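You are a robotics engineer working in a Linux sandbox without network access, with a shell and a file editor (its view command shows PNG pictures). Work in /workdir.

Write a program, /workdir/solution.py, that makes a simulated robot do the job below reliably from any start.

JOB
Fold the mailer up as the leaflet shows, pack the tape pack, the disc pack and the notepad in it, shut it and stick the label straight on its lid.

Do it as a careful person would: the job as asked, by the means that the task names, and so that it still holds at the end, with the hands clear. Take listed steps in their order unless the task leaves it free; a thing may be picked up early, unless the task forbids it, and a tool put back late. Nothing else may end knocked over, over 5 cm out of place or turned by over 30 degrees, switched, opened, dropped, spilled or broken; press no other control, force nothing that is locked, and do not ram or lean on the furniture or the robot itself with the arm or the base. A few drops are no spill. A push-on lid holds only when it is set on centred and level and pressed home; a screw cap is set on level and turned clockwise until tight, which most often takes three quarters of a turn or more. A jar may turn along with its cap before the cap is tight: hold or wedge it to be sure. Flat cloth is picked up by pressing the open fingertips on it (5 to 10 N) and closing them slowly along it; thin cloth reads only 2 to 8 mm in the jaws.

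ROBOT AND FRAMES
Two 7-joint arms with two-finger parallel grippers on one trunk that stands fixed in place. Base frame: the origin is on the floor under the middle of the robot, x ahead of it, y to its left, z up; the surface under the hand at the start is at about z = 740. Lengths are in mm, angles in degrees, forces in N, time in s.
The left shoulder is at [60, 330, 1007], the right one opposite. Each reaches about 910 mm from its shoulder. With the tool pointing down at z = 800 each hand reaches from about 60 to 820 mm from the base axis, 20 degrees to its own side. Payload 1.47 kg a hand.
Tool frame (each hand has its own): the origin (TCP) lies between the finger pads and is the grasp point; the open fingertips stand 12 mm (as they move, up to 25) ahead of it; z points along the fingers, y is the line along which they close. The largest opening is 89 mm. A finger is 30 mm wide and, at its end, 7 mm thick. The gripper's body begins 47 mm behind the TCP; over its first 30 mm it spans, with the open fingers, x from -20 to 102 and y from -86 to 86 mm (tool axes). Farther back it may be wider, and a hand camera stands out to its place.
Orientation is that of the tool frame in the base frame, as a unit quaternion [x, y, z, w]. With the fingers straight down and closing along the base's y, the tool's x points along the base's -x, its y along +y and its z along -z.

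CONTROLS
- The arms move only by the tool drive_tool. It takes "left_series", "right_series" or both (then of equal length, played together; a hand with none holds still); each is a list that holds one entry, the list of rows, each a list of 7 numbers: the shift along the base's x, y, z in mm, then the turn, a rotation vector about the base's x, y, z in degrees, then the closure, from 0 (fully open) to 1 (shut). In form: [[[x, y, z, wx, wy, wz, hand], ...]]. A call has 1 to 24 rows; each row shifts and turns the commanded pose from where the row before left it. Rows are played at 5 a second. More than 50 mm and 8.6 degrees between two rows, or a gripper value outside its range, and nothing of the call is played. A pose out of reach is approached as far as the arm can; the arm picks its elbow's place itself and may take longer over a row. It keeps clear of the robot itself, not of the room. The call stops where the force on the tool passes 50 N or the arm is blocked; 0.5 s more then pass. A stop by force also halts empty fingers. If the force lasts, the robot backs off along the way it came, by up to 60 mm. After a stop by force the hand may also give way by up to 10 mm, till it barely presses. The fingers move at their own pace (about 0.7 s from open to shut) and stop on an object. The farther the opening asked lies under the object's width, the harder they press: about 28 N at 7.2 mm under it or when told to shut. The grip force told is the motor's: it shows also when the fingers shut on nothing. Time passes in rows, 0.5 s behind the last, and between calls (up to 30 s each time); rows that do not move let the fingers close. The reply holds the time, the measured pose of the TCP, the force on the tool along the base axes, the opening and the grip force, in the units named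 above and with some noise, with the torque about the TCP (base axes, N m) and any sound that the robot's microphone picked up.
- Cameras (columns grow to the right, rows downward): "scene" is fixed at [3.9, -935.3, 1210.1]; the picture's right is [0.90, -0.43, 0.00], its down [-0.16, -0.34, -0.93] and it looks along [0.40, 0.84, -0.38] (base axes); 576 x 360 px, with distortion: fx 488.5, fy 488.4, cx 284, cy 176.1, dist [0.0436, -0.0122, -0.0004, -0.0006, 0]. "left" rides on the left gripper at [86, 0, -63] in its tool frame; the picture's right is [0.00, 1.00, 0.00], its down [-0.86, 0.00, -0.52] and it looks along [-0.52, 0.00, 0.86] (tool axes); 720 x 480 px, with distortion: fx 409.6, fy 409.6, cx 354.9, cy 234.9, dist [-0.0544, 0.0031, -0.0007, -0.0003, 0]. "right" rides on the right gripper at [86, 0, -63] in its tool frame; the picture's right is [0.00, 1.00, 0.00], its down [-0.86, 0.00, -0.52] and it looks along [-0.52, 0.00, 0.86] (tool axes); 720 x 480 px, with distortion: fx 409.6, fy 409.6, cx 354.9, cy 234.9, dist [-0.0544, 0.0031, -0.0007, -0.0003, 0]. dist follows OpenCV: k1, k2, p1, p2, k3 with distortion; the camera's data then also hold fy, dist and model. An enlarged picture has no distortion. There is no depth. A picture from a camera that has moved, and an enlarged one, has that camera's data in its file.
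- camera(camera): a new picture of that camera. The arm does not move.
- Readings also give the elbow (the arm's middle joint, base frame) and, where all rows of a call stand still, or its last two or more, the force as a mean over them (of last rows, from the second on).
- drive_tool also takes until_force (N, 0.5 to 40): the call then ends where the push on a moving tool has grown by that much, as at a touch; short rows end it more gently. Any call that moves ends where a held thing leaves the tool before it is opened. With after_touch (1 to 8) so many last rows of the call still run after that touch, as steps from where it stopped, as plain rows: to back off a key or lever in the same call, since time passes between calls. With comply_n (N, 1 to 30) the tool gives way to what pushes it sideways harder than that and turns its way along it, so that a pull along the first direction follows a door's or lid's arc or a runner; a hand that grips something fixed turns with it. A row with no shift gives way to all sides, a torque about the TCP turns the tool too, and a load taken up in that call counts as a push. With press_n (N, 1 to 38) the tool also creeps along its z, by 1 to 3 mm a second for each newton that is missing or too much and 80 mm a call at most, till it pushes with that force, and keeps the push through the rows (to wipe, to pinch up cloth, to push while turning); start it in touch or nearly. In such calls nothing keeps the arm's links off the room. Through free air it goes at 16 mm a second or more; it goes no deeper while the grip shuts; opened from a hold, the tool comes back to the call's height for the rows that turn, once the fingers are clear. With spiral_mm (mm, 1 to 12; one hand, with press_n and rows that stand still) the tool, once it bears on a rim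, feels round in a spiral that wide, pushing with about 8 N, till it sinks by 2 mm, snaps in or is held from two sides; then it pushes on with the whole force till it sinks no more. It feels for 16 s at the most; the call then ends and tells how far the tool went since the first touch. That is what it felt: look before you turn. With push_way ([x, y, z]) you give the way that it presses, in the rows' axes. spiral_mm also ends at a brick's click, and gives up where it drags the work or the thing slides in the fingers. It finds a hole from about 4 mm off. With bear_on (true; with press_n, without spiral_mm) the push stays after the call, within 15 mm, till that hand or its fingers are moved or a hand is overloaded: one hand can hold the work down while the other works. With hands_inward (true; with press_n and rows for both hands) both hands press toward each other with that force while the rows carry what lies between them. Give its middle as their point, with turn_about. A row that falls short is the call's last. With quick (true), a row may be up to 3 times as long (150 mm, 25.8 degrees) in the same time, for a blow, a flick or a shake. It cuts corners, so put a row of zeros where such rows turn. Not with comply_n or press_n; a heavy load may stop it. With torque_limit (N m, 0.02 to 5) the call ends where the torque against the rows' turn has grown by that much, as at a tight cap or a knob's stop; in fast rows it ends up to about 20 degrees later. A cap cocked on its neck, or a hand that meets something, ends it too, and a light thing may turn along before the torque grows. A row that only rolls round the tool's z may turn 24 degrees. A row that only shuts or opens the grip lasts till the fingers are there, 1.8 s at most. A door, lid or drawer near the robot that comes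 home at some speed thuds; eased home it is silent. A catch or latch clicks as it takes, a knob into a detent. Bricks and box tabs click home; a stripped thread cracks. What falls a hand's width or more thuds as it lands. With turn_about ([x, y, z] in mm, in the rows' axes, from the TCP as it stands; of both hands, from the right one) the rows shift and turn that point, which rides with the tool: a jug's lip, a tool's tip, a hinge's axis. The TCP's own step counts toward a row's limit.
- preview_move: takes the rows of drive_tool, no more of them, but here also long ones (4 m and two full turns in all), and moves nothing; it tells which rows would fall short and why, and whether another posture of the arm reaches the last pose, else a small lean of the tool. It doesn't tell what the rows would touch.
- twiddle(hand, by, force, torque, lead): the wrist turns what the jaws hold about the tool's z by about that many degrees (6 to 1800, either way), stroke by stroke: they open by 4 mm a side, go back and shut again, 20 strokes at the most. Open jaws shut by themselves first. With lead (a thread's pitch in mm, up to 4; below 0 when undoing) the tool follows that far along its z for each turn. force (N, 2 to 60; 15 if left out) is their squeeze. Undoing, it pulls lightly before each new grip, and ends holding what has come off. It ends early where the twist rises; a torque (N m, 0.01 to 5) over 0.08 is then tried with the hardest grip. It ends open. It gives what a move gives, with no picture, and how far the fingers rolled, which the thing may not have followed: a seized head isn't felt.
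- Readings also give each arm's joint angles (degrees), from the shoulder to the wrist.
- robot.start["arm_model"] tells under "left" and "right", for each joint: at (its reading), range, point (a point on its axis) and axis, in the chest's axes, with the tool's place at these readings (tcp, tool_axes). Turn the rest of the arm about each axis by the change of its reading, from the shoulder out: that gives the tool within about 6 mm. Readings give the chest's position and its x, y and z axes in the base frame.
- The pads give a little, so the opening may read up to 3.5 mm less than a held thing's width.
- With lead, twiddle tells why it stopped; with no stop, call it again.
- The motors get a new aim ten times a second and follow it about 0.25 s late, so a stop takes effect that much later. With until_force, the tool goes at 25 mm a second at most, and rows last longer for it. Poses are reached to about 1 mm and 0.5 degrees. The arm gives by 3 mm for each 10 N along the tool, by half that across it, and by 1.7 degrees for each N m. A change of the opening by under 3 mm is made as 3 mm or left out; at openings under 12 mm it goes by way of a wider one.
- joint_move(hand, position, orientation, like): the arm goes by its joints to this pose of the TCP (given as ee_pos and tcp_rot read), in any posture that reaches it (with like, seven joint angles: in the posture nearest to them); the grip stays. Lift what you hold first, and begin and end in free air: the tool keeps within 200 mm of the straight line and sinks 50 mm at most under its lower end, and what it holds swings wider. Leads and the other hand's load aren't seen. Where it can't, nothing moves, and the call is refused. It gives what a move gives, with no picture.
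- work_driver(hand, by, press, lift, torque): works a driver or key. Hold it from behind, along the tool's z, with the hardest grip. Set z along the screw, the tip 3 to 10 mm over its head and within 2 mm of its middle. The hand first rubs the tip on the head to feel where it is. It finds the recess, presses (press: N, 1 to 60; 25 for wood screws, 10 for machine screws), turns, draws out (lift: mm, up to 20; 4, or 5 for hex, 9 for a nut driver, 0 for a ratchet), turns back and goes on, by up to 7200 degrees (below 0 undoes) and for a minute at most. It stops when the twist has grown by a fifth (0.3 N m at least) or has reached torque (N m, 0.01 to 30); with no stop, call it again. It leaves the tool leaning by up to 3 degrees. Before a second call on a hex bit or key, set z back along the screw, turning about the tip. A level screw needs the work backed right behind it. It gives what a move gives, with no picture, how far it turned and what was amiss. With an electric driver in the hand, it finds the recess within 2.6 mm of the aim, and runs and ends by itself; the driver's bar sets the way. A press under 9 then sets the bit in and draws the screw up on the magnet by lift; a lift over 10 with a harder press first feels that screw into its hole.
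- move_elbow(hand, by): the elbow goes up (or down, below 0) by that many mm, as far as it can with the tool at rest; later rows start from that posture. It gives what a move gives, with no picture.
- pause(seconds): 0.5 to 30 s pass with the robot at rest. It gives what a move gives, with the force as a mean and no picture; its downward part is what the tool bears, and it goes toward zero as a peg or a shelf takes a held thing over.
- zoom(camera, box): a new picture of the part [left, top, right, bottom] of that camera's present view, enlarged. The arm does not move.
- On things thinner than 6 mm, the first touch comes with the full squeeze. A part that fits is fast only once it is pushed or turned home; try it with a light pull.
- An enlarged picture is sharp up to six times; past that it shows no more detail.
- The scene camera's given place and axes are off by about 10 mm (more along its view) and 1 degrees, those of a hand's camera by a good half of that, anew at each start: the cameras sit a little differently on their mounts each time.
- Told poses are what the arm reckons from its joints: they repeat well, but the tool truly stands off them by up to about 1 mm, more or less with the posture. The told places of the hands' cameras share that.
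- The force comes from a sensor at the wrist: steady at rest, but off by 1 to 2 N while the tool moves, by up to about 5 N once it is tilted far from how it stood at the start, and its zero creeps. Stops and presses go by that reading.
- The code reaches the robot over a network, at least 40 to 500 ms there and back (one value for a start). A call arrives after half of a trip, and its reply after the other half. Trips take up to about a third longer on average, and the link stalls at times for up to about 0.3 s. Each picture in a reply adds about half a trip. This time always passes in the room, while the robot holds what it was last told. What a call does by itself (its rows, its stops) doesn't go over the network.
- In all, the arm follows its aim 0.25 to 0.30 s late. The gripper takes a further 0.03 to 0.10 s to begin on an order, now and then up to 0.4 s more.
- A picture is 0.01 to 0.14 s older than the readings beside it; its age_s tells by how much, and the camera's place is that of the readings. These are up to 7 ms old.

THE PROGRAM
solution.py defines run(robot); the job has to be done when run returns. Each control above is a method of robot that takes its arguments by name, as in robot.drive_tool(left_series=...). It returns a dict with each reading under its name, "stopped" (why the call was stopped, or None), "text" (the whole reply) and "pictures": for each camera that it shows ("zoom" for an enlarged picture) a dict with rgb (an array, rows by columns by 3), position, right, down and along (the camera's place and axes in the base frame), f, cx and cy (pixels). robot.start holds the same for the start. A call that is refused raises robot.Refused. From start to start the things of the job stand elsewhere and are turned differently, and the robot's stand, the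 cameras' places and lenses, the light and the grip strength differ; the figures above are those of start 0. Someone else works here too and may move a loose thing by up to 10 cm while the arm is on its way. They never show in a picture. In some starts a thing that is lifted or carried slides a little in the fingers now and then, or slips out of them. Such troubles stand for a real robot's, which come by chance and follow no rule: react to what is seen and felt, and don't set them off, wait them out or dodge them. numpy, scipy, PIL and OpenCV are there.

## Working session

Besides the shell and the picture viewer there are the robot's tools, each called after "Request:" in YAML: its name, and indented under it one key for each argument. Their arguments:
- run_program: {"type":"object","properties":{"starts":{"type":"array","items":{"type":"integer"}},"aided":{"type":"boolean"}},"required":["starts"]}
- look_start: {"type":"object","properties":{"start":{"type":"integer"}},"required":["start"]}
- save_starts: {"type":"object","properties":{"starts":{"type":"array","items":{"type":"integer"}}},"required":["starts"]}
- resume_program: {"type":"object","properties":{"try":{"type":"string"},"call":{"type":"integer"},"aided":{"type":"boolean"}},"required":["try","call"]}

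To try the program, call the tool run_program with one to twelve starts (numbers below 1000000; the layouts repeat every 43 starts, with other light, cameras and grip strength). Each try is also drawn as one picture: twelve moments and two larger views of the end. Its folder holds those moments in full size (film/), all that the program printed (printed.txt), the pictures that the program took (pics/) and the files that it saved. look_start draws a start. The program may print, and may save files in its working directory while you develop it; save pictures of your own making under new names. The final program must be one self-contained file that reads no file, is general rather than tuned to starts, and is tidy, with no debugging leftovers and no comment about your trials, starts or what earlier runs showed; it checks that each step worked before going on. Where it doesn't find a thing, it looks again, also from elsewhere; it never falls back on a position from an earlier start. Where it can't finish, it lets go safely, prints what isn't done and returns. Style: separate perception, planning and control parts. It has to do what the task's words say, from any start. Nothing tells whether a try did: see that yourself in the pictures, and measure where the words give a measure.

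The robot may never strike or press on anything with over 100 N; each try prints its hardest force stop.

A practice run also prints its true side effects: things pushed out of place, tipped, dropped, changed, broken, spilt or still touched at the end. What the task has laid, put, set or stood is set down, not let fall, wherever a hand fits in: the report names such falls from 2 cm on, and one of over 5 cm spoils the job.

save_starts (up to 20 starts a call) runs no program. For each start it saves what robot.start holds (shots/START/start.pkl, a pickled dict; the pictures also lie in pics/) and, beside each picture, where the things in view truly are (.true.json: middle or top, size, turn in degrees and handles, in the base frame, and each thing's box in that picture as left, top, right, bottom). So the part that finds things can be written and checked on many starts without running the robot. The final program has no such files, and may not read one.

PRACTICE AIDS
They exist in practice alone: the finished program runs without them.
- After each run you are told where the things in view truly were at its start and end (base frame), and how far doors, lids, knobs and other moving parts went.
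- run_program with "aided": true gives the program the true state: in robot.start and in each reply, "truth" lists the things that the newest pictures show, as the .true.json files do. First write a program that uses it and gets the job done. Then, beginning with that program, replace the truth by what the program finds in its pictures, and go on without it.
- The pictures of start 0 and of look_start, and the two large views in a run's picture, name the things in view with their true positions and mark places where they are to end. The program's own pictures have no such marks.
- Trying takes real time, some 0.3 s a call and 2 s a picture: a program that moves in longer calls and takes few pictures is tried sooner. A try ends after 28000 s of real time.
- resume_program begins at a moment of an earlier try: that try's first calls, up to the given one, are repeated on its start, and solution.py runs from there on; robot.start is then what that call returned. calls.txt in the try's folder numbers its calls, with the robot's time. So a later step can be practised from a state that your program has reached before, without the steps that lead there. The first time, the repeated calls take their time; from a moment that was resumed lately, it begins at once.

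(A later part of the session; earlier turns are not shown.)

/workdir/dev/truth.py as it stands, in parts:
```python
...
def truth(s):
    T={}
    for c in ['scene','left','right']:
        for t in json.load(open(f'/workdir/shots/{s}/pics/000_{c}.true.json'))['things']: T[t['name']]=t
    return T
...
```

```bash
cd /workdir && cat src/f_pack.py src/g_shut.py dev/hooks.py dev/build.py dev/exp.py
```

```text
# ---------------------------------------------------------------- control: packing

GOODS = {"notepad": (75, 52, 17), "disc pack": (90, 50, 16), "tape pack": (110, 45, 17)}


class Packer:
    """Stacks the goods in the middle of the mailer, clear of where its wings and flap go in."""

    TIP_HEIGHT = 5.5

    def __init__(self, arms, box):
        self.arms = arms
        self.box = box

    def seat(self, name, floor):
        """The pose in which the left hand sets a thing down on this height, and where it comes down from."""
        z = floor + self.TIP_HEIGHT
        if name == "tape pack":
            seat = self.box.pose(LEFT, (-16, 0, z), 270)
            return seat, seat.shifted(self.box.way(-16, 0, 55))
        seat = self.box.pose(LEFT, (4, 0, z), 0, (-10, 0))
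        return seat, seat.shifted(self.box.way(-8, 0, 90 - z))

    def pick(self, name, place, lean):
        arms, width = self.arms, GOODS[name][1]
        heading = 350 + wrap(place.heading - 350, 180)
        grip = Pose(place.point(0, 0, self.TIP_HEIGHT), heading, (lean * cos(heading), lean * sin(heading)), width)
        wide = Pose.of_tool(grip.tcp, grip.rotation, width + 24, heading)
        arms.move(LEFT, wide.shifted(0, 0, 150), wide.shifted(0, 0, 30))
        arms.move(LEFT, wide, speed=70)
        arms.jaws(LEFT, width - 3)
        arms.shift(LEFT, 0, 0, 150)

    def put(self, name, floor):
        arms, width = self.arms, GOODS[name][1]
        seat, above = (pose.but(opening=width - 3) for pose in self.seat(name, floor))
        arms.move(LEFT, above.but(tip=self.box.point(-60, 80, 150)), above.shifted(0, 0, 30))
        arms.move(LEFT, above, seat.shifted(0, 0, 6), speed=90)
        arms.touch(LEFT, (0, 0, -12), 2.5)
        arms.jaws(LEFT, width + 10)
        arms.move(LEFT, arms.aim[LEFT].shifted(0, 0, 16), above.but(opening=width + 10), speed=90)
        arms.move(LEFT, arms.aim[LEFT].but(tip=self.box.point(-60, 80, 150)))

# ---------------------------------------------------------------- control: shutting the lid

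class Closer:
    """Creases the lid's flap and wings and tucks them into the tray."""

    HINGE_Z = WALL + CARD / 2

    def __init__(self, arms, box):
        self.arms = arms
        self.box = box

    def wall_grip(self, hand, opening=0.0):
        """The pose of a hand on the front end of a side wall, leaning away from the lid."""
        return self.box.pose(hand, (-28, SIDE[hand] * 100, 48), 0, (-22, 0), opening)

    def take_wall(self, hand):
        ready = self.wall_grip(hand, 40)
        self.arms.move(hand, ready.backed(110), ready.backed(50))
        self.arms.move(hand, ready, self.wall_grip(hand), self.wall_grip(hand), speed=80)

    def leave_wall(self, hand):
        self.arms.move(hand, self.wall_grip(hand, 34), speed=40)
        self.arms.move(hand, self.arms.aim[hand].backed(110))

    def flap_grip(self, angle, opening=0.0):
        """The pose of the left hand on the flap when that is folded by this angle."""
        upright = self.box.pose(LEFT, (HALF_DEPTH, 64, 228), 270, (0, 66), opening)
        return upright.turned(self.box.point(HALF_DEPTH, 0, self.HINGE_Z + LID), spin(self.box.way(0, -1, 0), angle))

    def crease_flap(self, top=105, rest=50):
        arms, ready = self.arms, self.flap_grip(0, 60)
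        arms.move(LEFT, ready.backed(60).shifted(self.box.way(-120, 60, 0)), ready.backed(60))
        arms.move(LEFT, ready, self.flap_grip(0), self.flap_grip(0), speed=80)
        arms.move(LEFT, *map(self.flap_grip, steps(0, top, 6)), speed=80)
        arms.move(LEFT, *map(self.flap_grip, steps(top, rest, 6)), speed=80)
        arms.move(LEFT, self.flap_grip(rest, 50), speed=40)
        arms.move(LEFT, arms.aim[LEFT].backed(110))

    def wing_push(self, hand, angle):
        """The shut fingers on the outside of a wing that is folded by this angle."""
        side, radius = SIDE[hand], 40
        x = HALF_DEPTH - radius * sin(angle) + np.interp(angle, (0, 90, 150), (14, 0, -6))
        y = 92 + radius * cos(angle) + 10 * sin(angle)
        return self.box.pose(hand, (x, side * y, 116), 270, (np.interp(angle, (30, 140), (0, -28)), side * 52))

    def crease_wing(self, hand, top=152):
        arms = self.arms
        start = self.wing_push(hand, 0).shifted(self.box.way(16, 0, 0))
        arms.move(hand, start.backed(70), start)
        arms.move(hand, *[self.wing_push(hand, angle) for angle in steps(0, top, 8)], speed=70)
        arms.wait(8)
        arms.move(hand, *[self.wing_push(hand, angle) for angle in steps(top, 70, 10)], speed=70)
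        arms.move(hand, arms.aim[hand].backed(70))

    def on_lid(self, lid):
        """The point on the lid's outside that the rear finger bears on."""
        radius = LID - 62
        return vec(HALF_DEPTH - radius * sin(lid) + 2 * cos(lid), 0, self.HINGE_Z + radius * cos(lid) + 2 * sin(lid))

    def on_flap(self, lid, flap):
        """The point on the flap's outside that the front finger bears on."""
        edge = vec(HALF_DEPTH - LID * sin(lid), 0, self.HINGE_Z + LID * cos(lid))
        return edge + 46 * vec(-sin(lid + flap), 0, cos(lid + flap)) + 2 * vec(cos(lid + flap), 0, sin(lid + flap))

    def cage(self, lid, flap=122):
        """The right hand astride lid and flap, which keeps the flap folded well under."""
        front, rear = self.on_flap(lid, flap), self.on_lid(lid)
        span = rear - front
        lean = np.degrees(np.arctan2(-span[2], span[0]))
        return self.box.pose(RIGHT, (front + rear) / 2, 270, (lean, 0), np.linalg.norm(span))

    def tuck_path(self):
        """The right hand's way in three legs: fold the flap under, bring it into the tray, lay the lid down."""
        box, last = self.box, self.cage(62)
        lean = box.local(box.origin + vec(*last.lean, 0))[0]
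        fold = [box.pad_pose(RIGHT, self.on_flap(max(flap - 70, 0) / 8, flap), (1, 0, 0), 270, (22, 0), 62)
                for flap in steps(30, 112, 8)]
        lower = [self.cage(lid) for lid in steps(12, 62, 4)]
        lay = [box.pad_pose(RIGHT, self.on_lid(lid), (-1, 0, 0), 270, (np.interp(lid, (62, 76), (lean, 0)), 0),
                            np.interp(lid, (62, 76), (last.opening, 68))) for lid in steps(62, 90, 3)]
        return fold, lower, lay
import sys; sys.path.insert(0,'/workdir/dev')
from drv import *
class X:
    """experiment context"""
    def __init__(s,robot,resume=None):
        s.d=Dev(robot); s.arms=Arms(s.d); s.extra={}; s.f=Folder(s.arms,None); s.auto=True; s.last=''
        if resume:
            run,tag=resume; st=pickle.load(open(glob.glob(f'/workdir/runs/{run}*/ck_{tag}.pkl')[0],'rb'))
            s.d.n=st['n']; s.d.T={**st['T'],**s.d.T}; s.arms.aim={h:Pose(**v) for h,v in st['aim'].items()}; s.f.box=Frame(**st['M']); s.extra=st.get('extra',{})
        else: s.frame()
        if 'cam' not in s.extra: s.extra['cam']={k:v for k,v in robot.start['pictures']['scene'].items() if k!='rgb'}
        call=s.arms.call
        def traced(control,**k):
            r=call(control,**k)
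            if s.auto and control in('drive_tool','joint_move','pause'):
                fr=sys._getframe(1)
                while fr.f_locals.get('self') is s.arms or fr.f_code.co_name in('hold_down','let_go','traced'): fr=fr.f_back
                s.st(fr.f_code.co_name[:9],[h for h in SIDE if h+'_series' in k or k.get('hand')==h])
            return r
        s.arms.call=traced
    @property
    def M(s): return s.f.box
    def ck(s,tag):
        pickle.dump(dict(n=s.d.n,T=s.d.T,aim={h:vars(p) for h,p in s.arms.aim.items()},M=vars(s.M),extra=s.extra),open(f'ck_{tag}.pkl','wb')); print('CK',tag,s.d.n)
    def true_frame(s):
        m=s.d.T['mailer']; return Frame((m['centre'][0],m['centre'][1],740),m['yaw']+90)
    def frame(s):
        s.f.box=s.true_frame(); return s.M
    def st(s,tag='',hands=(LEFT,RIGHT)):
        a=s.arms; M=s.M; m=s.d.T['mailer']; I=lambda v:','.join('%.0f'%(c+1e-3) for c in v).replace('-0','0')
        hs=' '.join(f"{h[0].upper()}({I(M.local(a.measured(h).tip))})F({I(about_z(-M.heading).apply(a.force(h)))})w{a.width(h):.0f}" for h in hands)
        an=angles(s.d); ms=f"M({I(M.local(m['centre']))}) {m['yaw']+90-M.heading:.0f} t{m['tilt']}"
        if not isinstance(s.last,dict): s.last={}
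        new=[]
        for t in an.split():
            k,v=re.split('[=?]',t)
            if abs(float(v)-s.last.get(k,0))>=2: new.append(t); s.last[k]=float(v)
        if ms==s.extra.get('ms'): ms=''
        else: s.extra['ms']=ms
        print(f"{s.d.n} {tag} {hs} {' '.join(new)} {ms}")
    def joints(s): print('   J',*[[int(v) for v in s.arms.reading[h+'_joint angles']] for h in SIDE])
    def snap(s,tag='',size=260,at=(0,0,60)):
        c=s.extra['cam']
        v=s.M.point(at)-c['position']; z=v@c['along']; u=c['cx']+c['f']*(v@c['right'])/z; w=c['cy']+c['f']*(v@c['down'])/z; r=min(size*c['f']/z,287)
        u=np.clip(u,r,576-r); w=np.clip(w,r*.625,360-r*.625)
        im=s.arms.call('zoom',camera='scene',box=[int(u-r),int(w-r*.625),int(u+r),int(w+r*.625)])['pictures']['zoom']['rgb']
        s.save(im,tag); print(s.d.n,'snap',tag,angles(s.d))
    def hand(s,h,tag=''):
        s.save(s.arms.call('camera',camera=h)['pictures'][h]['rgb'],tag)
    def save(s,im,tag):
        im=cv2.resize(np.ascontiguousarray(im[...,::-1]),(576,360),interpolation=cv2.INTER_AREA); cv2.putText(im,f'{s.d.n} {tag}',(4,18),0,.6,(0,255,255),2)
        s.d.k+=1; cv2.imwrite('dbg_%02d.png'%s.d.k,im)
def overlook(point,heading,opening=OPEN):
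    p=Pose((0,0,0),heading,(-31.2*cos(heading),-31.2*sin(heading)),opening)
    return p.shifted(np.asarray(point,float)-p.tcp-p.rotation.apply([86,0,-63]))
import sys,glob
# usage: build.py final | build.py dev/exp.py
src=''.join(open(f).read() for f in sorted(glob.glob('/workdir/src/*.py')))
if sys.argv[1]!='final': src+='\n\n'+open('/workdir/dev/hooks.py').read()+'\n'+open(sys.argv[1]).read()
compile(src,'solution.py','exec')
open('/workdir/solution.py','w').write(src)
def run(robot):
    x=X(robot,('049','laid')); a=x.arms; x.auto=False; G=x.M
    def lab(F,tag=''): 
        t=x.d.T['label']; print(tag,'tip',F.local(a.measured(RIGHT).tip),a.force(RIGHT),a.width(RIGHT),'L',F.local(a.measured(LEFT).tip),a.force(LEFT),F.local(t['centre']),t['yaw']+90-F.heading,t['tilt'],np.array(t['foot_top_z'])-F.origin[2])
    p=G.pose(LEFT,(8,12,12),225,(6,6))
    a.move(LEFT,p.shifted(G.way(20,30,80)),p); a.touch(LEFT,(0,0,-20)); lab(G,'touch'); a.bear(LEFT,16); lab(G,'bear'); x.ck('held')
    a.move(RIGHT,a.aim[RIGHT].but(opening=14).shifted(0,0,7),speed=25); lab(G,'open')
    a.UNLOADED=-1
    for k in range(7): a.shift(RIGHT,G.way(-2,-2,0),speed=20); lab(G,'out')
    x.hand(RIGHT,'out')
    a.shift(RIGHT,G.way(-15,-15,0),speed=20); lab(G,'out'); x.hand(RIGHT,'out')
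    a.UNLOADED=2.5; a.ease_off(LEFT); a.move(LEFT,overlook(G.point(20,30,250),G.heading+270)); x.hand(LEFT,'free'); lab(G); x.ck('free')
    x.snap('free',at=(0,0,0),size=90)
```

```bash
cd /workdir && cat dev/drv.py dev/ik.py dev/rect.py dev/truth.py dev/mont.py dev/layouts.py; ls runs | tail -8; ls runs/050*; ls shots/5 shots/5/pics
```

```text
"""development driver: truth, checkpoints, debug pictures"""
import glob, pickle, os, numpy as np, cv2
np.set_printoptions(precision=1,suppress=True,linewidth=220)
class Dev:
    def __init__(s,robot,offset=0):
        s.r=robot; s.start=robot.start; s.Refused=robot.Refused; s.n=offset; s.T={}; s.seen=set(); s.note(robot.start); s.k=0
    def note(s,r):
        if r.get('truth'):
            s.seen={t['name'] for t in r['truth']}
            for t in r['truth']: s.T[t['name']]=t
    def __getattr__(s,name):
        def f(**k):
            s.n+=1
            r=getattr(s.r,name)(**k); s.note(r)
            if name in('drive_tool','joint_move','pause'):
                extra=[l for l in r['text'].split('\n') if not l.startswith(('time','left_','right_','chest','left joints','right joints')) and 'as much as was asked' not in l]
                if extra: print('   >>',s.n,' | '.join(extra)[:260])
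            return r
        return f
SHORT={'front wall':'F','back wall':'B','lid':'Lid','tuck flap':'T'}
def angles(d):
    o=[]
    for n,t in sorted(d.T.items()):
        if 'now' in t and abs(t['now'])>.9:
            m=n[7:]; o.append(SHORT.get(m) or m[0]+''.join(w[0] for w in m.split()[1:]).upper())
            o[-1]+=('=' if n in d.seen else '?')+'%.0f'%t['now']
    return ' '.join(o)
import sys,pickle,glob; sys.path.insert(0,'/workdir/dev')
exec(open('/workdir/src/a_base.py').read())
np.set_printoptions(precision=0,suppress=True,linewidth=200)
AM=pickle.load(open('/workdir/shots/5/start.pkl','rb'))['arm_model']
def rod(a,t):
    K=np.array([[0,-a[2],a[1]],[a[2],0,-a[0]],[-a[1],a[0],0]]); return np.eye(3)+np.sin(t)*K+(1-np.cos(t))*K@K
def fk(h,q):
    m=AM[h]; R=np.eye(3); p=np.zeros(3); ax=[];pt=[]
    for i in range(7):
        a=np.array(m['axis'][i]); a/=np.linalg.norm(a); c=np.array(m['point'][i])
        ax.append(R@a); pt.append(R@c+p)
        r=rod(a,np.radians(q[i]-m['at'][i])); p=p+R@(c-r@c); R=R@r
    return R@np.array(m['tcp'])+p+[0,0,1007],R@np.array(m['tool_axes']).T,np.array(ax),np.array(pt)+[0,0,1007]
def ik(h,pose,q0,n=60,home=None):
    q=np.array(q0,float); lo,hi=np.array(AM[h]['range']).T; tp=pose.tcp; tR=pose.rotation.as_matrix()
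    for _ in range(n):
        p,R,ax,pt=fk(h,q); e=np.r_[(tp-p)/300,Rotation.from_matrix(tR@R.T).as_rotvec()]
        if np.abs(e).max()<1e-3: break
        J=np.vstack([np.cross(ax,p-pt).T/300,ax.T])
        w=np.clip(np.minimum(q-lo,hi-q)/30,.05,1)
        d=w*(J.T@np.linalg.solve((J*w)@J.T+1e-3*np.eye(6),e))
        d*=min(1,.3/np.abs(d).max()); q=np.clip(q+np.degrees(d),lo,hi)
    p,R,ax,pt=fk(h,q)
    return q,np.linalg.norm(tp-p)+3*np.degrees(Rotation.from_matrix(tR@R.T).magnitude()),pt[3]
def follow(h,poses,q=None,start=None):
    q=np.array(AM[h]['at']) if q is None else q
    now=start or Pose(np.array(AM[h]['tcp'])+[0,0,995],180,(0,0),OPEN); out=[]
    for g in poses:
        n=int(max(np.linalg.norm(g.tip-now.tip)/40,(abs(g.heading-now.heading)+np.linalg.norm(g.lean-now.lean))/12))+1
        for k in range(n): q,e,el=ik(h,now.towards(g,(k+1)/n),q,n=25)
        now=g; out.append((q,e,el))
    return out
def boxes(w):
    r=reach(w); h=w/2; L=50+w*.405; B=[]
    for s in (1,-1):
        for x,y,z in (((-15,15),(h,h+6),(r-8,r)),((-15,15),(h,h+12.5),(r-42,r-8)),((-15,15),(h,h+22),(r-55,r-42)),((-15,15),(h,L),(-75,max(r-55,-43)))):
            B.append((x,sorted((s*y[0],s*y[1])),z))
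    B+=[((-27,27),(-51,51),(-70,-43)),((-37,37),(-51,51),(-150,-70)),((-58,-35),(-20,20),(-118,-75)),((75,110),(-22,22),(-95,-58)),((30,90),(-15,15),(-125,-85)),((-42,42),(-42,42),(-290,-150))]
    return np.array(B,float)
def cloud(p,step=8):
    P=[]
    for b in boxes(p.opening):
        g=np.stack(np.meshgrid(*[np.linspace(a,c,max(2,int((c-a)/step)+1)) for a,c in b]),-1).reshape(-1,3)
        P.append(g[((g==b[:,0])|(g==b[:,1])).any(1)])
    return p.rotation.apply(np.vstack(P))+p.tcp
def dist(p,P,skip=0):
    L=p.rotation.inv().apply(P-p.tcp); B=boxes(p.opening); B=B[B[:,2,0]<reach(p.opening)-skip]
    d=np.maximum(B[None,:,:,0]-L[:,None],L[:,None]-B[None,:,:,1])
    o=np.linalg.norm(np.maximum(d,0),axis=-1)+np.minimum(d.max(-1),0)
    i=np.unravel_index(o.argmin(),o.shape); return o.min(),P[i[0]],L[i[0]]
def gap(a,b): return dist(a,cloud(b))[0]
exec(open('/workdir/src/b_card.py').read())
def card(M,folds,only=None,skip=(),step=5):
    pl=placements(folds); out=[]
    for n,(par,c,ax,poly) in PANELS.items():
        if (only and n not in only) or n in skip: continue
        poly=np.array(poly,np.float32); lo,hi=poly.min(0),poly.max(0)
        g=np.stack(np.meshgrid(np.arange(lo[0],hi[0],step*2),np.arange(lo[1],hi[1],step*2)),-1).reshape(-1,2)
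        g=[p for p in g if cv2.pointPolygonTest(poly,(float(p[0]),float(p[1])),False)>0]
        for a,b in zip(poly,np.roll(poly,1,0)): g+=list(np.linspace(a,b,int(np.linalg.norm(a-b)/step)+2))
        g=np.c_[g,np.full(len(g),1.5)]; R,t=pl[n]; out.append(g@R.T+t)
    P=np.vstack(out); return about_z(M.heading).apply(P)+M.origin
import json,numpy as np,cv2
def load(p):
    d=json.load(open(p+'.json')); d['rgb']=cv2.imread(p+'.png'); return d
def proj(c,P):
    d=P-np.array(c['position']); x=d@np.array(c['right']); y=d@np.array(c['down']); z=d@np.array(c['along'])
    x=x/z;y=y/z
    if 'dist' in c:
        k1,k2,p1,p2,k3=c['dist']; r=x*x+y*y; f=1+k1*r+k2*r*r+k3*r**3
        x,y=x*f+2*p1*x*y+p2*(r+2*x*x), y*f+p1*(r+2*y*y)+2*p2*x*y
    return np.stack([c['cx']+c['f']*x,c['cy']+c.get('fy',c['f'])*y],-1)
if __name__=='__main__':
    o=np.array([384,-91.]);a=np.radians(-33)
    ex=np.array([np.cos(a),np.sin(a),0]);ey=np.array([-np.sin(a),np.cos(a),0])
    k=3
    Y,X=np.meshgrid(np.arange(260,-260,-1/k),np.arange(340,-160,-1/k))
    P=np.array([*o,743])+X[...,None]*ex+Y[...,None]*ey
    out=np.zeros(X.shape+(3,),np.uint8)
    for n in ['004_right','005_zoom','006_zoom','007_zoom','008_zoom']:
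        c=load('runs/004_start0/pics/'+n); uv=proj(c,P).astype(np.float32)
        im=cv2.remap(c['rgb'],uv[...,0],uv[...,1],cv2.INTER_CUBIC)
        m=(uv[...,0]>1)&(uv[...,0]<718)&(uv[...,1]>1)&(uv[...,1]<478)
        out[m]=im[m]
    for v in range(-250,260,50):
        cv2.line(out,((260-v)*k,0),((260-v)*k,2000),(255,255,0),1); cv2.putText(out,str(v),((260-v)*k+2,15),0,.5,(255,255,255))
    for v in range(-150,340,50):
        cv2.line(out,(0,(340-v)*k),(2000,(340-v)*k),(255,255,0),1); cv2.putText(out,str(v),(2,(340-v)*k-2),0,.5,(255,255,255))
    cv2.imwrite('v/rect.png',out)
import json,numpy as np
def truth(s):
    T={}
    for c in ['scene','left','right']:
        for t in json.load(open(f'/workdir/shots/{s}/pics/000_{c}.true.json'))['things']: T[t['name']]=t
    return T
def corners(t,size=None):
    size=size or t['size']; a=np.radians(t['yaw']);u=np.array([np.cos(a),np.sin(a)])*size[0]/2;v=np.array([-np.sin(a),np.cos(a)])*size[1]/2;c=np.array(t['centre'][:2])
    return np.array([c+u+v,c+u-v,c-u-v,c-u+v])
import sys,glob,cv2,numpy as np
d=sorted(glob.glob('/workdir/runs/*'))[-1] if len(sys.argv)<2 or sys.argv[1]=='-' else glob.glob(f'/workdir/runs/{sys.argv[1]}*')[0]
f=sorted(glob.glob(d+'/dbg_*.png'))
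if len(sys.argv)>2: f=eval('f['+sys.argv[2]+']')
a=[cv2.imread(x) for x in f]; n=2 if len(a)<=4 else 3
while len(a)%n: a.append(a[0]*0)
m=np.vstack([np.hstack(a[i:i+n]) for i in range(0,len(a),n)])
if n==3: m=cv2.resize(m,None,fx=.85,fy=.85,interpolation=cv2.INTER_AREA)
cv2.imwrite('/workdir/v/m.png',m); print(d,len(f))
import sys; sys.path.insert(0,'/workdir/dev')
from lib import *
from rect import proj
outs=[]
k=0.2
for s in range(43):
    st=pickle.load(open(f'shots/{s}/start.pkl','rb'))
    T={}
    for c in ['scene','left','right']:
        for t in json.load(open(f'shots/{s}/pics/000_{c}.true.json'))['things']: T[t['name']]=t
    Y,X=np.meshgrid(np.arange(650,-700,-1/k),np.arange(1080,80,-1/k))
    P=np.stack([X,Y,X*0+741],-1)
    c=st['pictures']['scene']; uv=proj(c,P).astype(np.float32)
    out=np.ascontiguousarray(cv2.remap(c['rgb'],uv[...,0],uv[...,1],cv2.INTER_AREA)[...,::-1])
    f=lambda p:(int((650-p[1])*k),int((1080-p[0])*k))
    for n,t in T.items():
        if 'size' in t and 'centre' in t:
            a=np.radians(t['yaw']);u=A(np.cos(a),np.sin(a))*t['size'][0]/2;v=A(-np.sin(a),np.cos(a))*t['size'][1]/2;c0=A(*t['centre'][:2])
            cv2.polylines(out,[np.array([f(c0+u+v),f(c0+u-v),f(c0-u-v),f(c0-u+v)])],True,(255,255,0),1)
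    for x in (200,800): cv2.line(out,f((x,650)),f((x,-700)),(0,255,0),1)
    cv2.putText(out,str(s),(3,15),0,.5,(255,255,255),2)
    outs.append(out)
    if 'label feeder' in T and s<12: print(s,T['label feeder'],T['label']['centre'],T['label']['yaw'])
while len(outs)%7: outs.append(outs[0]*0)
cv2.imwrite('v/lay.png',np.vstack([np.hstack(outs[i:i+7]) for i in range(0,len(outs),7)]))
043_start5
044_start5
045_start5
046_start5
047_start5
048_start5
049_start5
050_start5
calls.txt
ck_free.pkl
ck_held.pkl
dbg_01.png
dbg_02.png
dbg_03.png
dbg_04.png
film
film.png
pics
printed.txt
solution.py
shots/5:
pics
start.pkl

shots/5/pics:
000_left.json
000_left.png
000_left.true.json
000_right.json
000_right.png
000_right.true.json
000_scene.json
000_scene.png
000_scene.true.json
```

```bash
cd /workdir && cat shots/5/pics/*scene*.true.json | head -c 5000; python3 dev/layouts.py | head -60
```

```text
{"time_s": 0.0, "things": [{"name": "mailer", "centre": [486.0, -121.0, 741.0], "size": [206.0, 123.0, 3.0], "yaw": -93.0, "tilt": 0, "foot_top_z": [740.0, 743.0], "box": [272, 197, 337, 241]}, {"name": "tape pack", "centre": [420.0, 291.0, 756.0], "size": [110.0, 45.0, 17.0], "yaw": -91.0, "tilt": 0, "foot_top_z": [748.0, 765.0], "box": [263, 142, 278, 160]}, {"name": "mailer inside", "top": [490.0, -121.0, 743.0], "size": [162.0, 96.0], "yaw": -93.0}, {"name": "disc pack", "centre": [520.0, 284.0, 756.0], "size": [90.0, 50.0, 16.0], "yaw": -98.0, "tilt": 0, "foot_top_z": [748.0, 764.0], "box": [294, 143, 313, 158]}, {"name": "notepad", "centre": [620.0, 277.0, 756.0], "size": [75.0, 52.0, 17.0], "yaw": -89.0, "tilt": 0, "foot_top_z": [748.0, 765.0], "box": [327, 143, 349, 157]}, {"name": "label", "centre": [393.0, -451.0, 815.0], "size": [100.0, 92.0, 0.0], "yaw": -116.0, "tilt": 0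, "foot_top_z": [814.0, 816.0], "box": [212, 253, 301, 305]}, {"name": "mailer right front ear", "centre": [382.0, -243.0, 741.0], "handles": [[384.0, -265.0, 741.0]], "moves": "turns", "axis": [-1.0, 0.06, 0.0], "pivot": [381.0, -215.0, 741.0], "now": -0.0, "shut_open": [90.0, 0.0], "box": [236, 239, 272, 256]}, {"name": "mailer front wall", "centre": [388.0, -115.0, 741.0], "moves": "turns", "axis": [0.06, 1.0, 0.0], "pivot": [424.0, -117.0, 741.0], "now": 0.0, "shut_open": [90.0, 0.0], "box": [236, 198, 277, 241]}, {"name": "mailer right outer wall", "centre": [477.0, -261.0, 741.0], "moves": "turns", "axis": [-1.0, 0.06, 0.0], "pivot": [480.0, -224.0, 741.0], "now": 0.0, "shut_open": [90.0, 0.0], "box": [272, 240, 341, 261]}, {"name": "mailer right wall top", "centre": [475.0, -300.0, 741.0], "moves": "turns", "axis": [-1.0, 0.06, 0.0], "pivot": [475.0, -297.0, 741.0], "now": 0.0, "shut_open": [90.0, 0.0], "box": [293, 260, 339, 262]}, {"name": "mailer right inner wall", "centre": [473.0, -340.0, 741.0], "handles": [[471.0, -368.0, 741.0]], "moves": "turns", "axis": [-1.0, 0.06, 0.0], "pivot": [475.0, -304.0, 741.0], "now": 0.0, "shut_open": [90.0, 0.0], "box": [300, 262, 341, 287]}, {"name": "mailer right back ear", "centre": [575.0, -254.0, 741.0], "handles": [[570.0, -275.0, 741.0]], "moves": "turns", "axis": [-1.0, 0.06, 0.0], "pivot": [578.0, -226.0, 741.0], "now": 0.0, "shut_open": [90.0, 0.0], "box": [338, 239, 374, 256]}, {"name": "mailer back wall", "centre": [584.0, -127.0, 741.0], "moves": "turns", "axis": [-0.06, -1.0, 0.0], "pivot": [547.0, -125.0, 741.0], "now": -0.0, "shut_open": [90.0, 0.0], "box": [329, 198, 374, 241]}, {"name": "mailer left front ear", "centre": [397.0, 12.0, 741.0], "handles": [[402.0, 34.0, 741.0]], "moves": "turns", "axis": [1.0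, -0.06, 0.0], "pivot": [393.0, -15.0, 741.0], "now": -0.0, "shut_open": [90.0, 0.0], "box": [246, 188, 276, 198]}, {"name": "goods board", "centre": [520.0, 284.0, 744.0], "size": [160.0, 300.0, 8.0], "yaw": -94.0, "tilt": 0, "foot_top_z": [740.0, 748.0], "box": [251, 145, 358, 165]}, {"name": "mailer left inner wall", "centre": [498.0, 98.0, 741.0], "handles": [[500.0, 126.0, 741.0]], "moves": "turns", "axis": [1.0, -0.06, 0.0], "pivot": [496.0, 62.0, 741.0], "now": 0.0, "shut_open": [90.0, 0.0], "box": [278, 173, 324, 184]}]}
```

```bash
cd /workdir && for r in 020 028 034 035 036 037 040 041 048 049; do echo "#### $r"; sed -n '/^def run(robot)/,$p' runs/${r}_*/solution.py; done
```

```text
#### 020
def run(robot):
    x=X(robot); a=x.arms; f=x.f
    x.auto=False; f.lift_front_wall(); x.auto=True; x.st('front'); x.ck('front')
    f.carry(RIGHT,Frame((440,-100,740),0))
    a.move(LEFT,x.M.pose(LEFT,(90,200,120),225,(0,30)))
    f.overfold_front_wall()
    def rest():
        a.move(RIGHT,f.front_grip(RIGHT,78),speed=40); a.jaws(RIGHT,34); a.jaws(RIGHT,0); a.move(RIGHT,f.front_grip(RIGHT),speed=40)
    rest(); x.ck('over')
    f.break_back_crease(); x.snap('back',330)
    rest();  x.ck('back'); x.joints()
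#### 028
def run(robot):
    x=X(robot,('020','back')); a=x.arms; f=x.f
    f.overfold_front_wall(); f.overfold_back_wall(); x.snap('walls'); x.frame(); x.ck('walls')
    f.take_front_wall(LEFT,84)
    a.move(RIGHT,a.aim[RIGHT].but(opening=0))
    f.fold_ear(RIGHT,1); x.joints(); f.fold_ear(RIGHT,-1); x.snap('rears'); x.joints()
    f.leave_front_wall(LEFT); x.frame()
    a.move(LEFT,f.box.pose(LEFT,(0,220,200),225,(0,30)))
    f.take_front_wall(RIGHT,84)
    f.fold_ear(LEFT,1); f.fold_ear(LEFT,-1); x.snap('ears'); x.ck('ears')
    f.raise_side(LEFT); x.ck('raised')
    a.move(LEFT,*[f.rolling_pose(LEFT,t) for t in steps(0,90,7)[1:]],speed=50); x.ck('r90')
    f.leave_front_wall(RIGHT)
    B=x.d.T['mailer back wall']['now']
    ready=f.wing_grip(B,70,RIGHT)
    a.move(RIGHT,ready.backed(70).shifted(0,0,30),ready.backed(70))
    a.move(RIGHT,ready,f.wing_grip(B,0,RIGHT),*[f.wing_grip(t,0,RIGHT) for t in steps(B,90,5)],speed=70); x.snap('wing'); x.ck('wing')
    for t0,t1 in ((90,130),(130,150),(150,165),(165,178)):
        a.move(LEFT,*[f.rolling_pose(LEFT,t) for t in steps(t0,t1,7)[1:]],speed=50)
        if np.linalg.norm(a.force(LEFT))>25: break
    else: a.jaws(LEFT,0)
    x.snap('shut',200); x.ck('shut')
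#### 034
def run(robot):
    x=X(robot,('030','deep')); a=x.arms; f=x.f; M=x.frame()
    def P(y,z,o,l=-12): return M.pose(LEFT,(0,y,z),0,(l,0),o)
    a.move(LEFT,P(88,19,34),speed=40)
    a.move(LEFT,*[P(105-max(o,10)/2,19,o) for o in (28,22,16,8,0,0)],speed=20); print(a.reading['left_grasp_force'])
    a.press(LEFT,[a.aim[LEFT]]*8,(0,0,-1),15)
    a.press(LEFT,[a.aim[LEFT]]*8,(0,0,-1),30)
    x.snap('shut',120,(0,97,30))
    a.press(LEFT,[a.aim[LEFT].but(opening=9)]*8,(0,0,-1),30)
    x.snap('loose',120,(0,97,30))
    a.move(LEFT,P(99,35,9),speed=30)
    a.jaws(LEFT,40); x.snap('open',120,(0,97,30)); x.ck('open')
#### 035
def run(robot):
    x=X(robot,('034','open')); a=x.arms; f=x.f; M=x.frame()
    a.move(LEFT,f.side_grip(LEFT),speed=30)
    f.leave_wing(RIGHT)
    f.carry(LEFT,Frame((440,20,740),0)); M=f.box; x.ck('carried')
    level=a.aim[LEFT]
    f.raise_side(RIGHT,[level.turned(M.point(0,104.7,0),spin(M.way(-1,0,0),t)) for t in steps(0,9,3)]); x.snap('raised'); x.ck('raised')
    f.roll_side(RIGHT,0,90); f.roll_side(RIGHT,90,130); f.roll_side(RIGHT,130,165); x.joints()
    f.lock_side(RIGHT); x.snap('locked'); x.ck('locked')
#### 036
def run(robot):
    x=X(robot,('035','locked')); a=x.arms; f=x.f; M=x.frame()
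    a.move(RIGHT,f.side_grip(RIGHT,26),speed=40); a.move(RIGHT,a.aim[RIGHT].backed(90),M.pose(RIGHT,(-60,-300,230),60,opening=26))
    a.move(LEFT,f.side_grip(LEFT).shifted(0,0,-1),speed=30)
    f.carry(LEFT,Frame((460,-60,740),0)); M=f.box
    a.move(LEFT,f.side_grip(LEFT,26),speed=40); a.move(LEFT,a.aim[LEFT].backed(110)); x.snap('free'); M=x.frame(); x.ck('free')
    p=Packer(a,M); floor=3
    for name,lean in (('notepad',10),('disc pack',10),('tape pack',0)):
        t=x.d.T[name]; p.pick(name,Frame((*t['centre'][:2],748),t['yaw']),lean); x.joints()
        p.put(name,floor); floor+=GOODS[name][2]; x.joints(); x.hand(LEFT,name)
        t=x.d.T[name]; print(name,M.local(t['centre']),t['yaw'],t['tilt'])
    x.ck('packed')
#### 037
def run(robot):
    x=X(robot,('036','packed')); a=x.arms; M=x.frame(); c=Closer(a,M)
    a.move(LEFT,M.pose(LEFT,(-60,240,240),270))
    c.take_wall(RIGHT); x.joints()
    c.crease_flap(); x.snap('flap',at=(0,0,120)); x.ck('flap')
    c.crease_wing(LEFT); x.snap('lwing',at=(0,0,120)); x.ck('lwing')
    c.leave_wall(RIGHT); a.move(RIGHT,M.pose(RIGHT,(-60,-240,240),270))
    a.move(LEFT,M.pose(LEFT,(-80,200,200),0))
    c.take_wall(LEFT); x.joints()
    c.crease_wing(RIGHT); x.snap('rwing',at=(0,0,120))
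    c.leave_wall(LEFT); a.move(LEFT,M.pose(LEFT,(-60,300,240),60)); x.snap('ready',at=(0,0,120)); x.ck('ready')
#### 040
def run(robot):
    x=X(robot,('037','ready')); a=x.arms; M=x.frame(); c=Closer(a,M)
    A,B,C=c.tuck_path()
    a.move(RIGHT, A[0].shifted(M.way(-40, -150, 60)), A[0].shifted(0, 0, 40))
    a.move(RIGHT, *A, speed=60); x.snap('fold',at=(0,0,140),size=200)
    for part in (B[:1],B[1:5],B[5:9],B[9:12],B[12:]): a.move(RIGHT,*part,speed=50)
    x.snap('lower',at=(0,0,100),size=200); x.ck('lower')
    for part in (C[:4],C[4:7],C[7:]): a.move(RIGHT,*part,speed=50)
    x.snap('lay',at=(0,0,100),size=200); x.ck('lay')
    a.shift(RIGHT,0,0,60,speed=30); x.snap('free',at=(0,0,100),size=200); a.wait(5)
#### 041
def run(robot):
    x=X(robot,('040','lay')); a=x.arms; M=x.M; c=Closer(a,M)
    a.move(RIGHT,a.aim[RIGHT].shifted(0,0,50).but(opening=80),speed=60); M=x.frame()
    a.move(RIGHT,M.pose(RIGHT,(-40,0,120),180,opening=70))
    for z in (100,90,84,80): a.move(RIGHT,M.pose(RIGHT,(-40,0,z),180,opening=70),speed=30)
    a.press(RIGHT,[a.aim[RIGHT]]*8,(0,0,-1),8); print(x.d.T['mailer lid'],x.d.T['mailer tuck flap'])
    a.press(RIGHT,[a.aim[RIGHT]]*8,(0,0,-1),16); print(x.d.T['mailer lid'],x.d.T['mailer tuck flap'])
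    x.snap('press',at=(0,0,60),size=160)
    a.shift(RIGHT,0,0,40,speed=30); print(x.d.T['mailer lid']); a.wait(8);  print(x.d.T['mailer lid']); x.snap('free',at=(0,0,60),size=160)
    t=x.d.T['label']; print(t); L=Frame(t['centre'],t['yaw']+90); x.ck('shut')
    a.move(RIGHT,M.pose(RIGHT,(-40,-150,220),180,opening=70))
    a.move(RIGHT,L.pose(RIGHT,(-110,0,60),180,(0,0),70)); x.hand(RIGHT,'label')
    a.move(RIGHT,L.pose(RIGHT,(-90,0,0),180,(-60,0),70)); x.hand(RIGHT,'label'); x.joints()
    x.snap('label',at=M.local(t['centre']),size=110)
#### 048
def run(robot):
    x=X(robot,('044','in')); a=x.arms; L=x.M; x.auto=False
    F0=a.force(RIGHT)
    def lab(tag): 
        t=x.d.T['label']; f=about_z(-L.heading).apply(a.force(RIGHT)-F0)
        print(tag,'tip',L.local(a.measured(RIGHT).tip),'F',f,'w',a.width(RIGHT),L.local(t['centre']),t['tilt'],np.array(t['foot_top_z'])-815); return np.linalg.norm(f)
    g=grip(L,65,3,(-49,-37,1.5),18); a.move(RIGHT,g,speed=40); g=g.but(opening=0); a.move(RIGHT,g,g,g); lab('grip')
    a.UNLOADED=-1
    for z in (2,4,6,8,10,12,14,17,20,24,28,33,40):
        d=z*z/60 if z<20 else 6.7+(z-20)*.6
        a.move(RIGHT,g.shifted(L.way(d*.9,d*.4,z)),speed=20)
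        if lab('%d'%z)>11: break
        if z in (8,20): x.snap(str(z),at=(-10,0,10),size=80)
    x.snap('end',at=(-10,0,10),size=80); x.hand(RIGHT)
#### 049
def run(robot):
    x=X(robot,('044','in')); a=x.arms; x.auto=False; x.d.n=258; M=x.frame()
    for h in SIDE: a.aim[h]=a.measured(h)
    a.aim[RIGHT].opening=0; a.aim[RIGHT]=a.measured(RIGHT)
    def lab(F,tag=''): 
        t=x.d.T['label']; print(tag,'tip',F.local(a.measured(RIGHT).tip),a.force(RIGHT),a.width(RIGHT),'label',F.local(t['centre']),t['yaw']+90-F.heading,t['tilt'],np.array(t['foot_top_z'])-F.origin[2])
    a.shift(RIGHT,0,0,60,speed=50)
    G=Frame(M.point(0,-20,75),M.heading); x.f.box=G
    def lay(z,w=0):
        h=grip(G,w); k=min(z/52,1)**2
        return h.turned(h.tip,spin(G.way(-.7,.7,0),np.interp(z,(13,50),(15,0)))).shifted(G.way(11*k,8*k,z))
    a.move(RIGHT,lay(100),speed=100); a.move(RIGHT,lay(70),speed=50); x.joints(); lab(G,'hover')
    a.move(LEFT,overlook(G.point(20,30,250),G.heading+270)); x.hand(LEFT,'hover'); x.ck('hover')
    for z in (55,45,35,25,13):
        a.move(RIGHT,lay(z+5),lay(z),speed=25); lab(G)
    x.hand(LEFT,'laid'); x.hand(RIGHT,'laid'); x.ck('laid')
    a.move(RIGHT,lay(13,14).shifted(0,0,7),speed=25); lab(G,'open'); x.hand(RIGHT,'open')
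    for k in range(3): a.shift(RIGHT,G.way(-7,-7,0),speed=20); lab(G,'out')
    x.hand(LEFT,'out'); x.hand(RIGHT,'out')
```

View /workdir/v/lay.png

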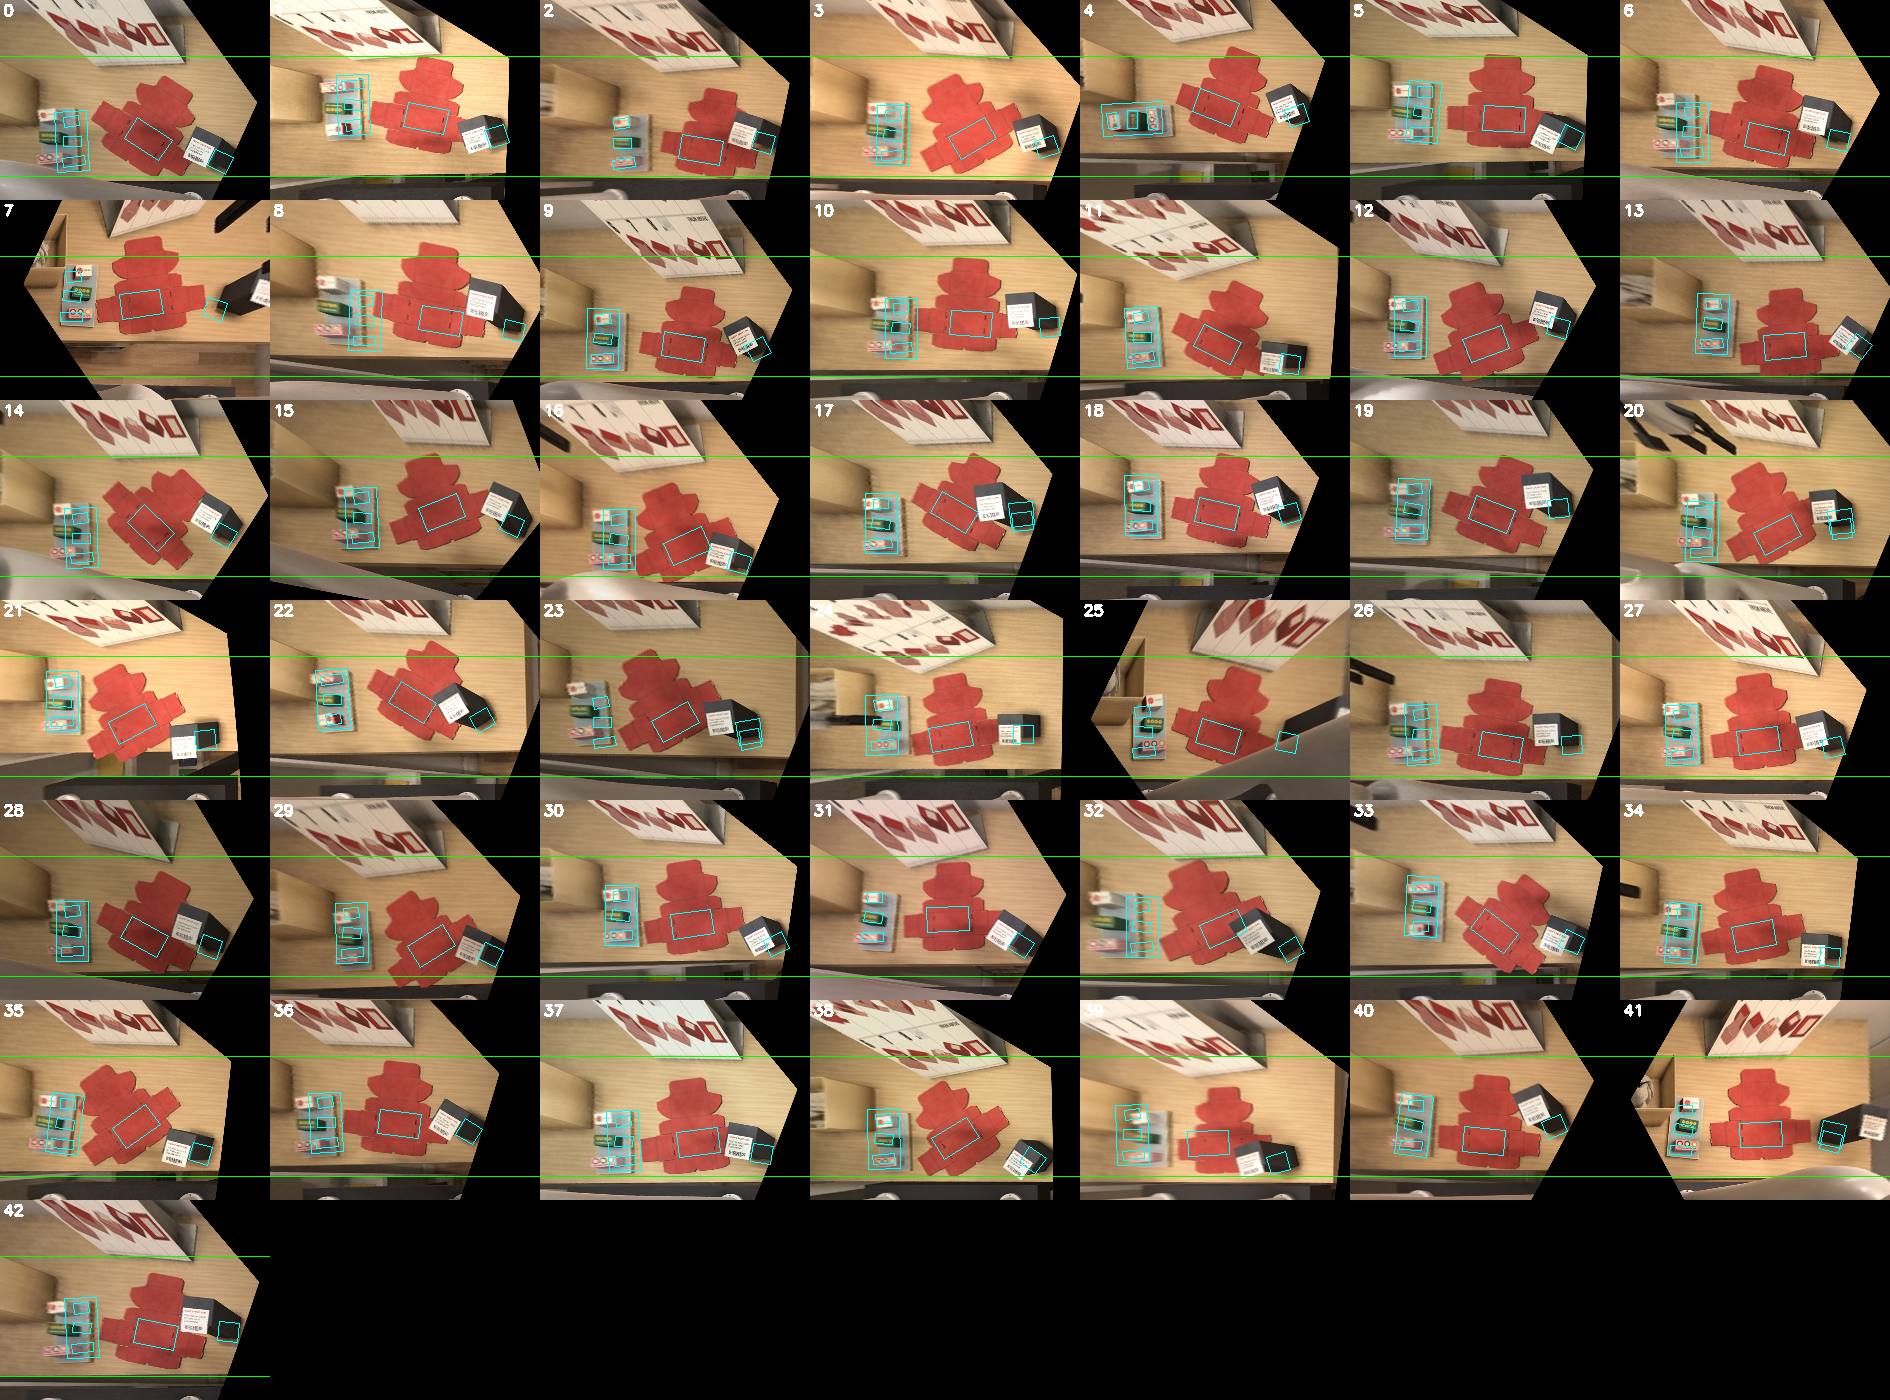

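```bash
cd /workdir && python3 - <<'E'
import sys; sys.path.insert(0,'dev')
from truth import *
names=set()
for s in range(43):
    T=truth(s); names|=set(T)
    f=lambda n:('%4.0f %4.0f %4.0f'%(*T[n]['centre'][:2],T[n]['yaw']+90) if n in T else '      -       ')
    print('%2d'%s,'M',f('mailer'),'| B',f('goods board'),'| L',f('label'),'|',*[n+f(n) for n in T if n not in('mailer','goods board','label','label feeder','tape pack','disc pack','notepad') and not n.startswith('mailer') and 'centre' in T[n] and 'yaw' in T[n]])
print([n for n in names if not n.startswith('mailer')])
for s in range(43):
    T=truth(s)
    for n in T:
        if n in names and not n.startswith('mailer'): print(n,T[n]); names.discard(n)
E
```

```text
 0 M  384  -91  -33 | B  373  288    3 | L  271 -452  -25 |
 1 M  487 -132  -12 | B  554  234  182 | L  397 -486   18 |
 2 M  331 -155  -10 | B       -        | L  366 -468  -17 |
 3 M  389 -164   30 | B  402  235   -1 | L  345 -534   17 |
 4 M  543  -29  -21 | B  484  389   93 | L  501 -437   20 |
 5 M  486 -121   -3 | B  520  284   -4 | L  393 -451  -26 |
 6 M  386  -85  -13 | B  419  290    0 | L  377 -443  -12 |
 7 M  559  -56    8 | B       -        | L  534 -423  -19 |
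 8 M  474 -205  -10 | B  476  174   -2 | L  425 -569  -12 |
 9 M  345  -67   -9 | B  386  336   -1 | L  335 -440   26 |
10 M  461 -155   -4 | B  440  195    0 | L  443 -549    4 |
11 M  356  -39  -26 | B  392  339    3 | L  258 -399   -8 |
12 M  359  -32   20 | B  450  350    0 | L  441 -392  -16 |
13 M  348 -174    5 | B  462  186   -2 | L  347 -544  -37 |
14 M  440 -104  -44 | B  388  243    2 | L  404 -469  -30 |
15 M  517 -209   22 | B  490  188    3 | L  453 -561  -23 |
16 M  349  -86   24 | B  382  254    0 | L  263 -345  -15 |
17 M  518  -71  -30 | B  462  295    0 | L  473 -413    7 |
18 M  511  -35  -13 | B  552  343    1 | L  512 -397   16 |
19 M  509  -59  -21 | B  535  333   -3 | L  539 -392    6 |
20 M  407 -138   28 | B  418  239   -2 | L  434 -459    7 |
21 M  462  -11   28 | B  573  338    0 | L  381 -377    4 |
22 M  567  -62  -32 | B  583  337  183 | L  479 -413   29 |
23 M  470  -27   29 | B       -        | L  383 -402    9 |
24 M  395  -53   10 | B  455  289    1 | L  408 -418    0 |
25 M  398  -43  -17 | B       -        | L  369 -386  -12 |
26 M  346 -105  -10 | B  406  290    3 | L  356 -460    3 |
27 M  374  -43    7 | B  405  340    1 | L  342 -416   13 |
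28 M  394  -74  -29 | B  423  289    0 | L  345 -400  -20 |
29 M  351 -157   32 | B  414  241    1 | L  306 -452  -25 |
30 M  459 -111    8 | B  502  244    0 | L  359 -534   26 |
31 M  484  -40    2 | B       -        | L  353 -404  -33 |
32 M  436  -67   24 | B  445  340    0 | L  331 -408   32 |
33 M  424  -73  -38 | B  547  289  177 | L  368 -459  -24 |
34 M  400  -21   11 | B  412  336   -5 | L  294 -399   -3 |
35 M  449  -31   36 | B  460  324   -7 | L  312 -352  -15 |
36 M  461    4   -7 | B  466  368    3 | L  422 -345  -32 |
37 M  367 -143    7 | B  373  230    2 | L  309 -459  -10 |
38 M  388  -76   32 | B  385  281    1 | L  279 -464  -35 |
39 M  363    7    2 | B  407  386    2 | L  263 -344   16 |
40 M  375  -20   -5 | B  452  331   -7 | L  446 -373   22 |
41 M  407  -55    2 | B       -        | L  370 -405  -12 |
42 M  408 -129  -12 | B  439  240    2 | L  420 -492   -6 |
['disc pack', 'goods board', 'cream t-shirt', 'label feeder', 'label', 'notepad', 'tape pack', 'sponge']
tape pack {'name': 'tape pack', 'centre': [273.0, 282.0, 756.0], 'size': [110.0, 45.0, 17.0], 'yaw': -84.0, 'tilt': 0, 'foot_top_z': [748.0, 765.0]}
disc pack {'name': 'disc pack', 'centre': [373.0, 288.0, 756.0], 'size': [90.0, 50.0, 16.0], 'yaw': -91.0, 'tilt': 0, 'foot_top_z': [748.0, 764.0]}
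notepad {'name': 'notepad', 'centre': [473.0, 293.0, 756.0], 'size': [75.0, 52.0, 17.0], 'yaw': -82.0, 'tilt': 0, 'foot_top_z': [748.0, 765.0]}
label {'name': 'label', 'centre': [271.0, -452.0, 815.0], 'size': [100.0, 92.0, 0.0], 'yaw': -115.0, 'tilt': 0, 'foot_top_z': [814.0, 816.0]}
goods board {'name': 'goods board', 'centre': [373.0, 288.0, 744.0], 'size': [160.0, 300.0, 8.0], 'yaw': -87.0, 'tilt': 0, 'foot_top_z': [740.0, 748.0], 'box': [682, 62, 733, 189]}
label feeder {'name': 'label feeder', 'centre': [509.0, -408.0, 777.0], 'size': [120.0, 118.0, 75.0], 'yaw': -83.0, 'tilt': 0, 'foot_top_z': [740.0, 815.0], 'box': [1, 128, 199, 276]}
sponge {'name': 'sponge', 'centre': [130.0, 688.0, 876.0], 'corners': [[83.0, 714.0, 863.0], [88.0, 654.0, 877.0], [177.0, 662.0, 889.0], [172.0, 722.0, 863.0]], 'top_z': 892.0}
cream t-shirt {'name': 'cream t-shirt', 'centre': [606.0, 598.0, 775.0], 'corners': [[518.0, 577.0, 819.0], [677.0, 494.0, 747.0], [699.0, 648.0, 746.0], [508.0, 675.0, 764.0]], 'top_z': 846.0, 'own_corners': [[574.0, 587.0, 753.0], [600.0, 580.0, 746.0], [664.0, 512.0, 746.0], [579.0, 698.0, 747.0]], 'lies_open': 0.21, 'neck': [650.0, 615.0, 747.0]}
```

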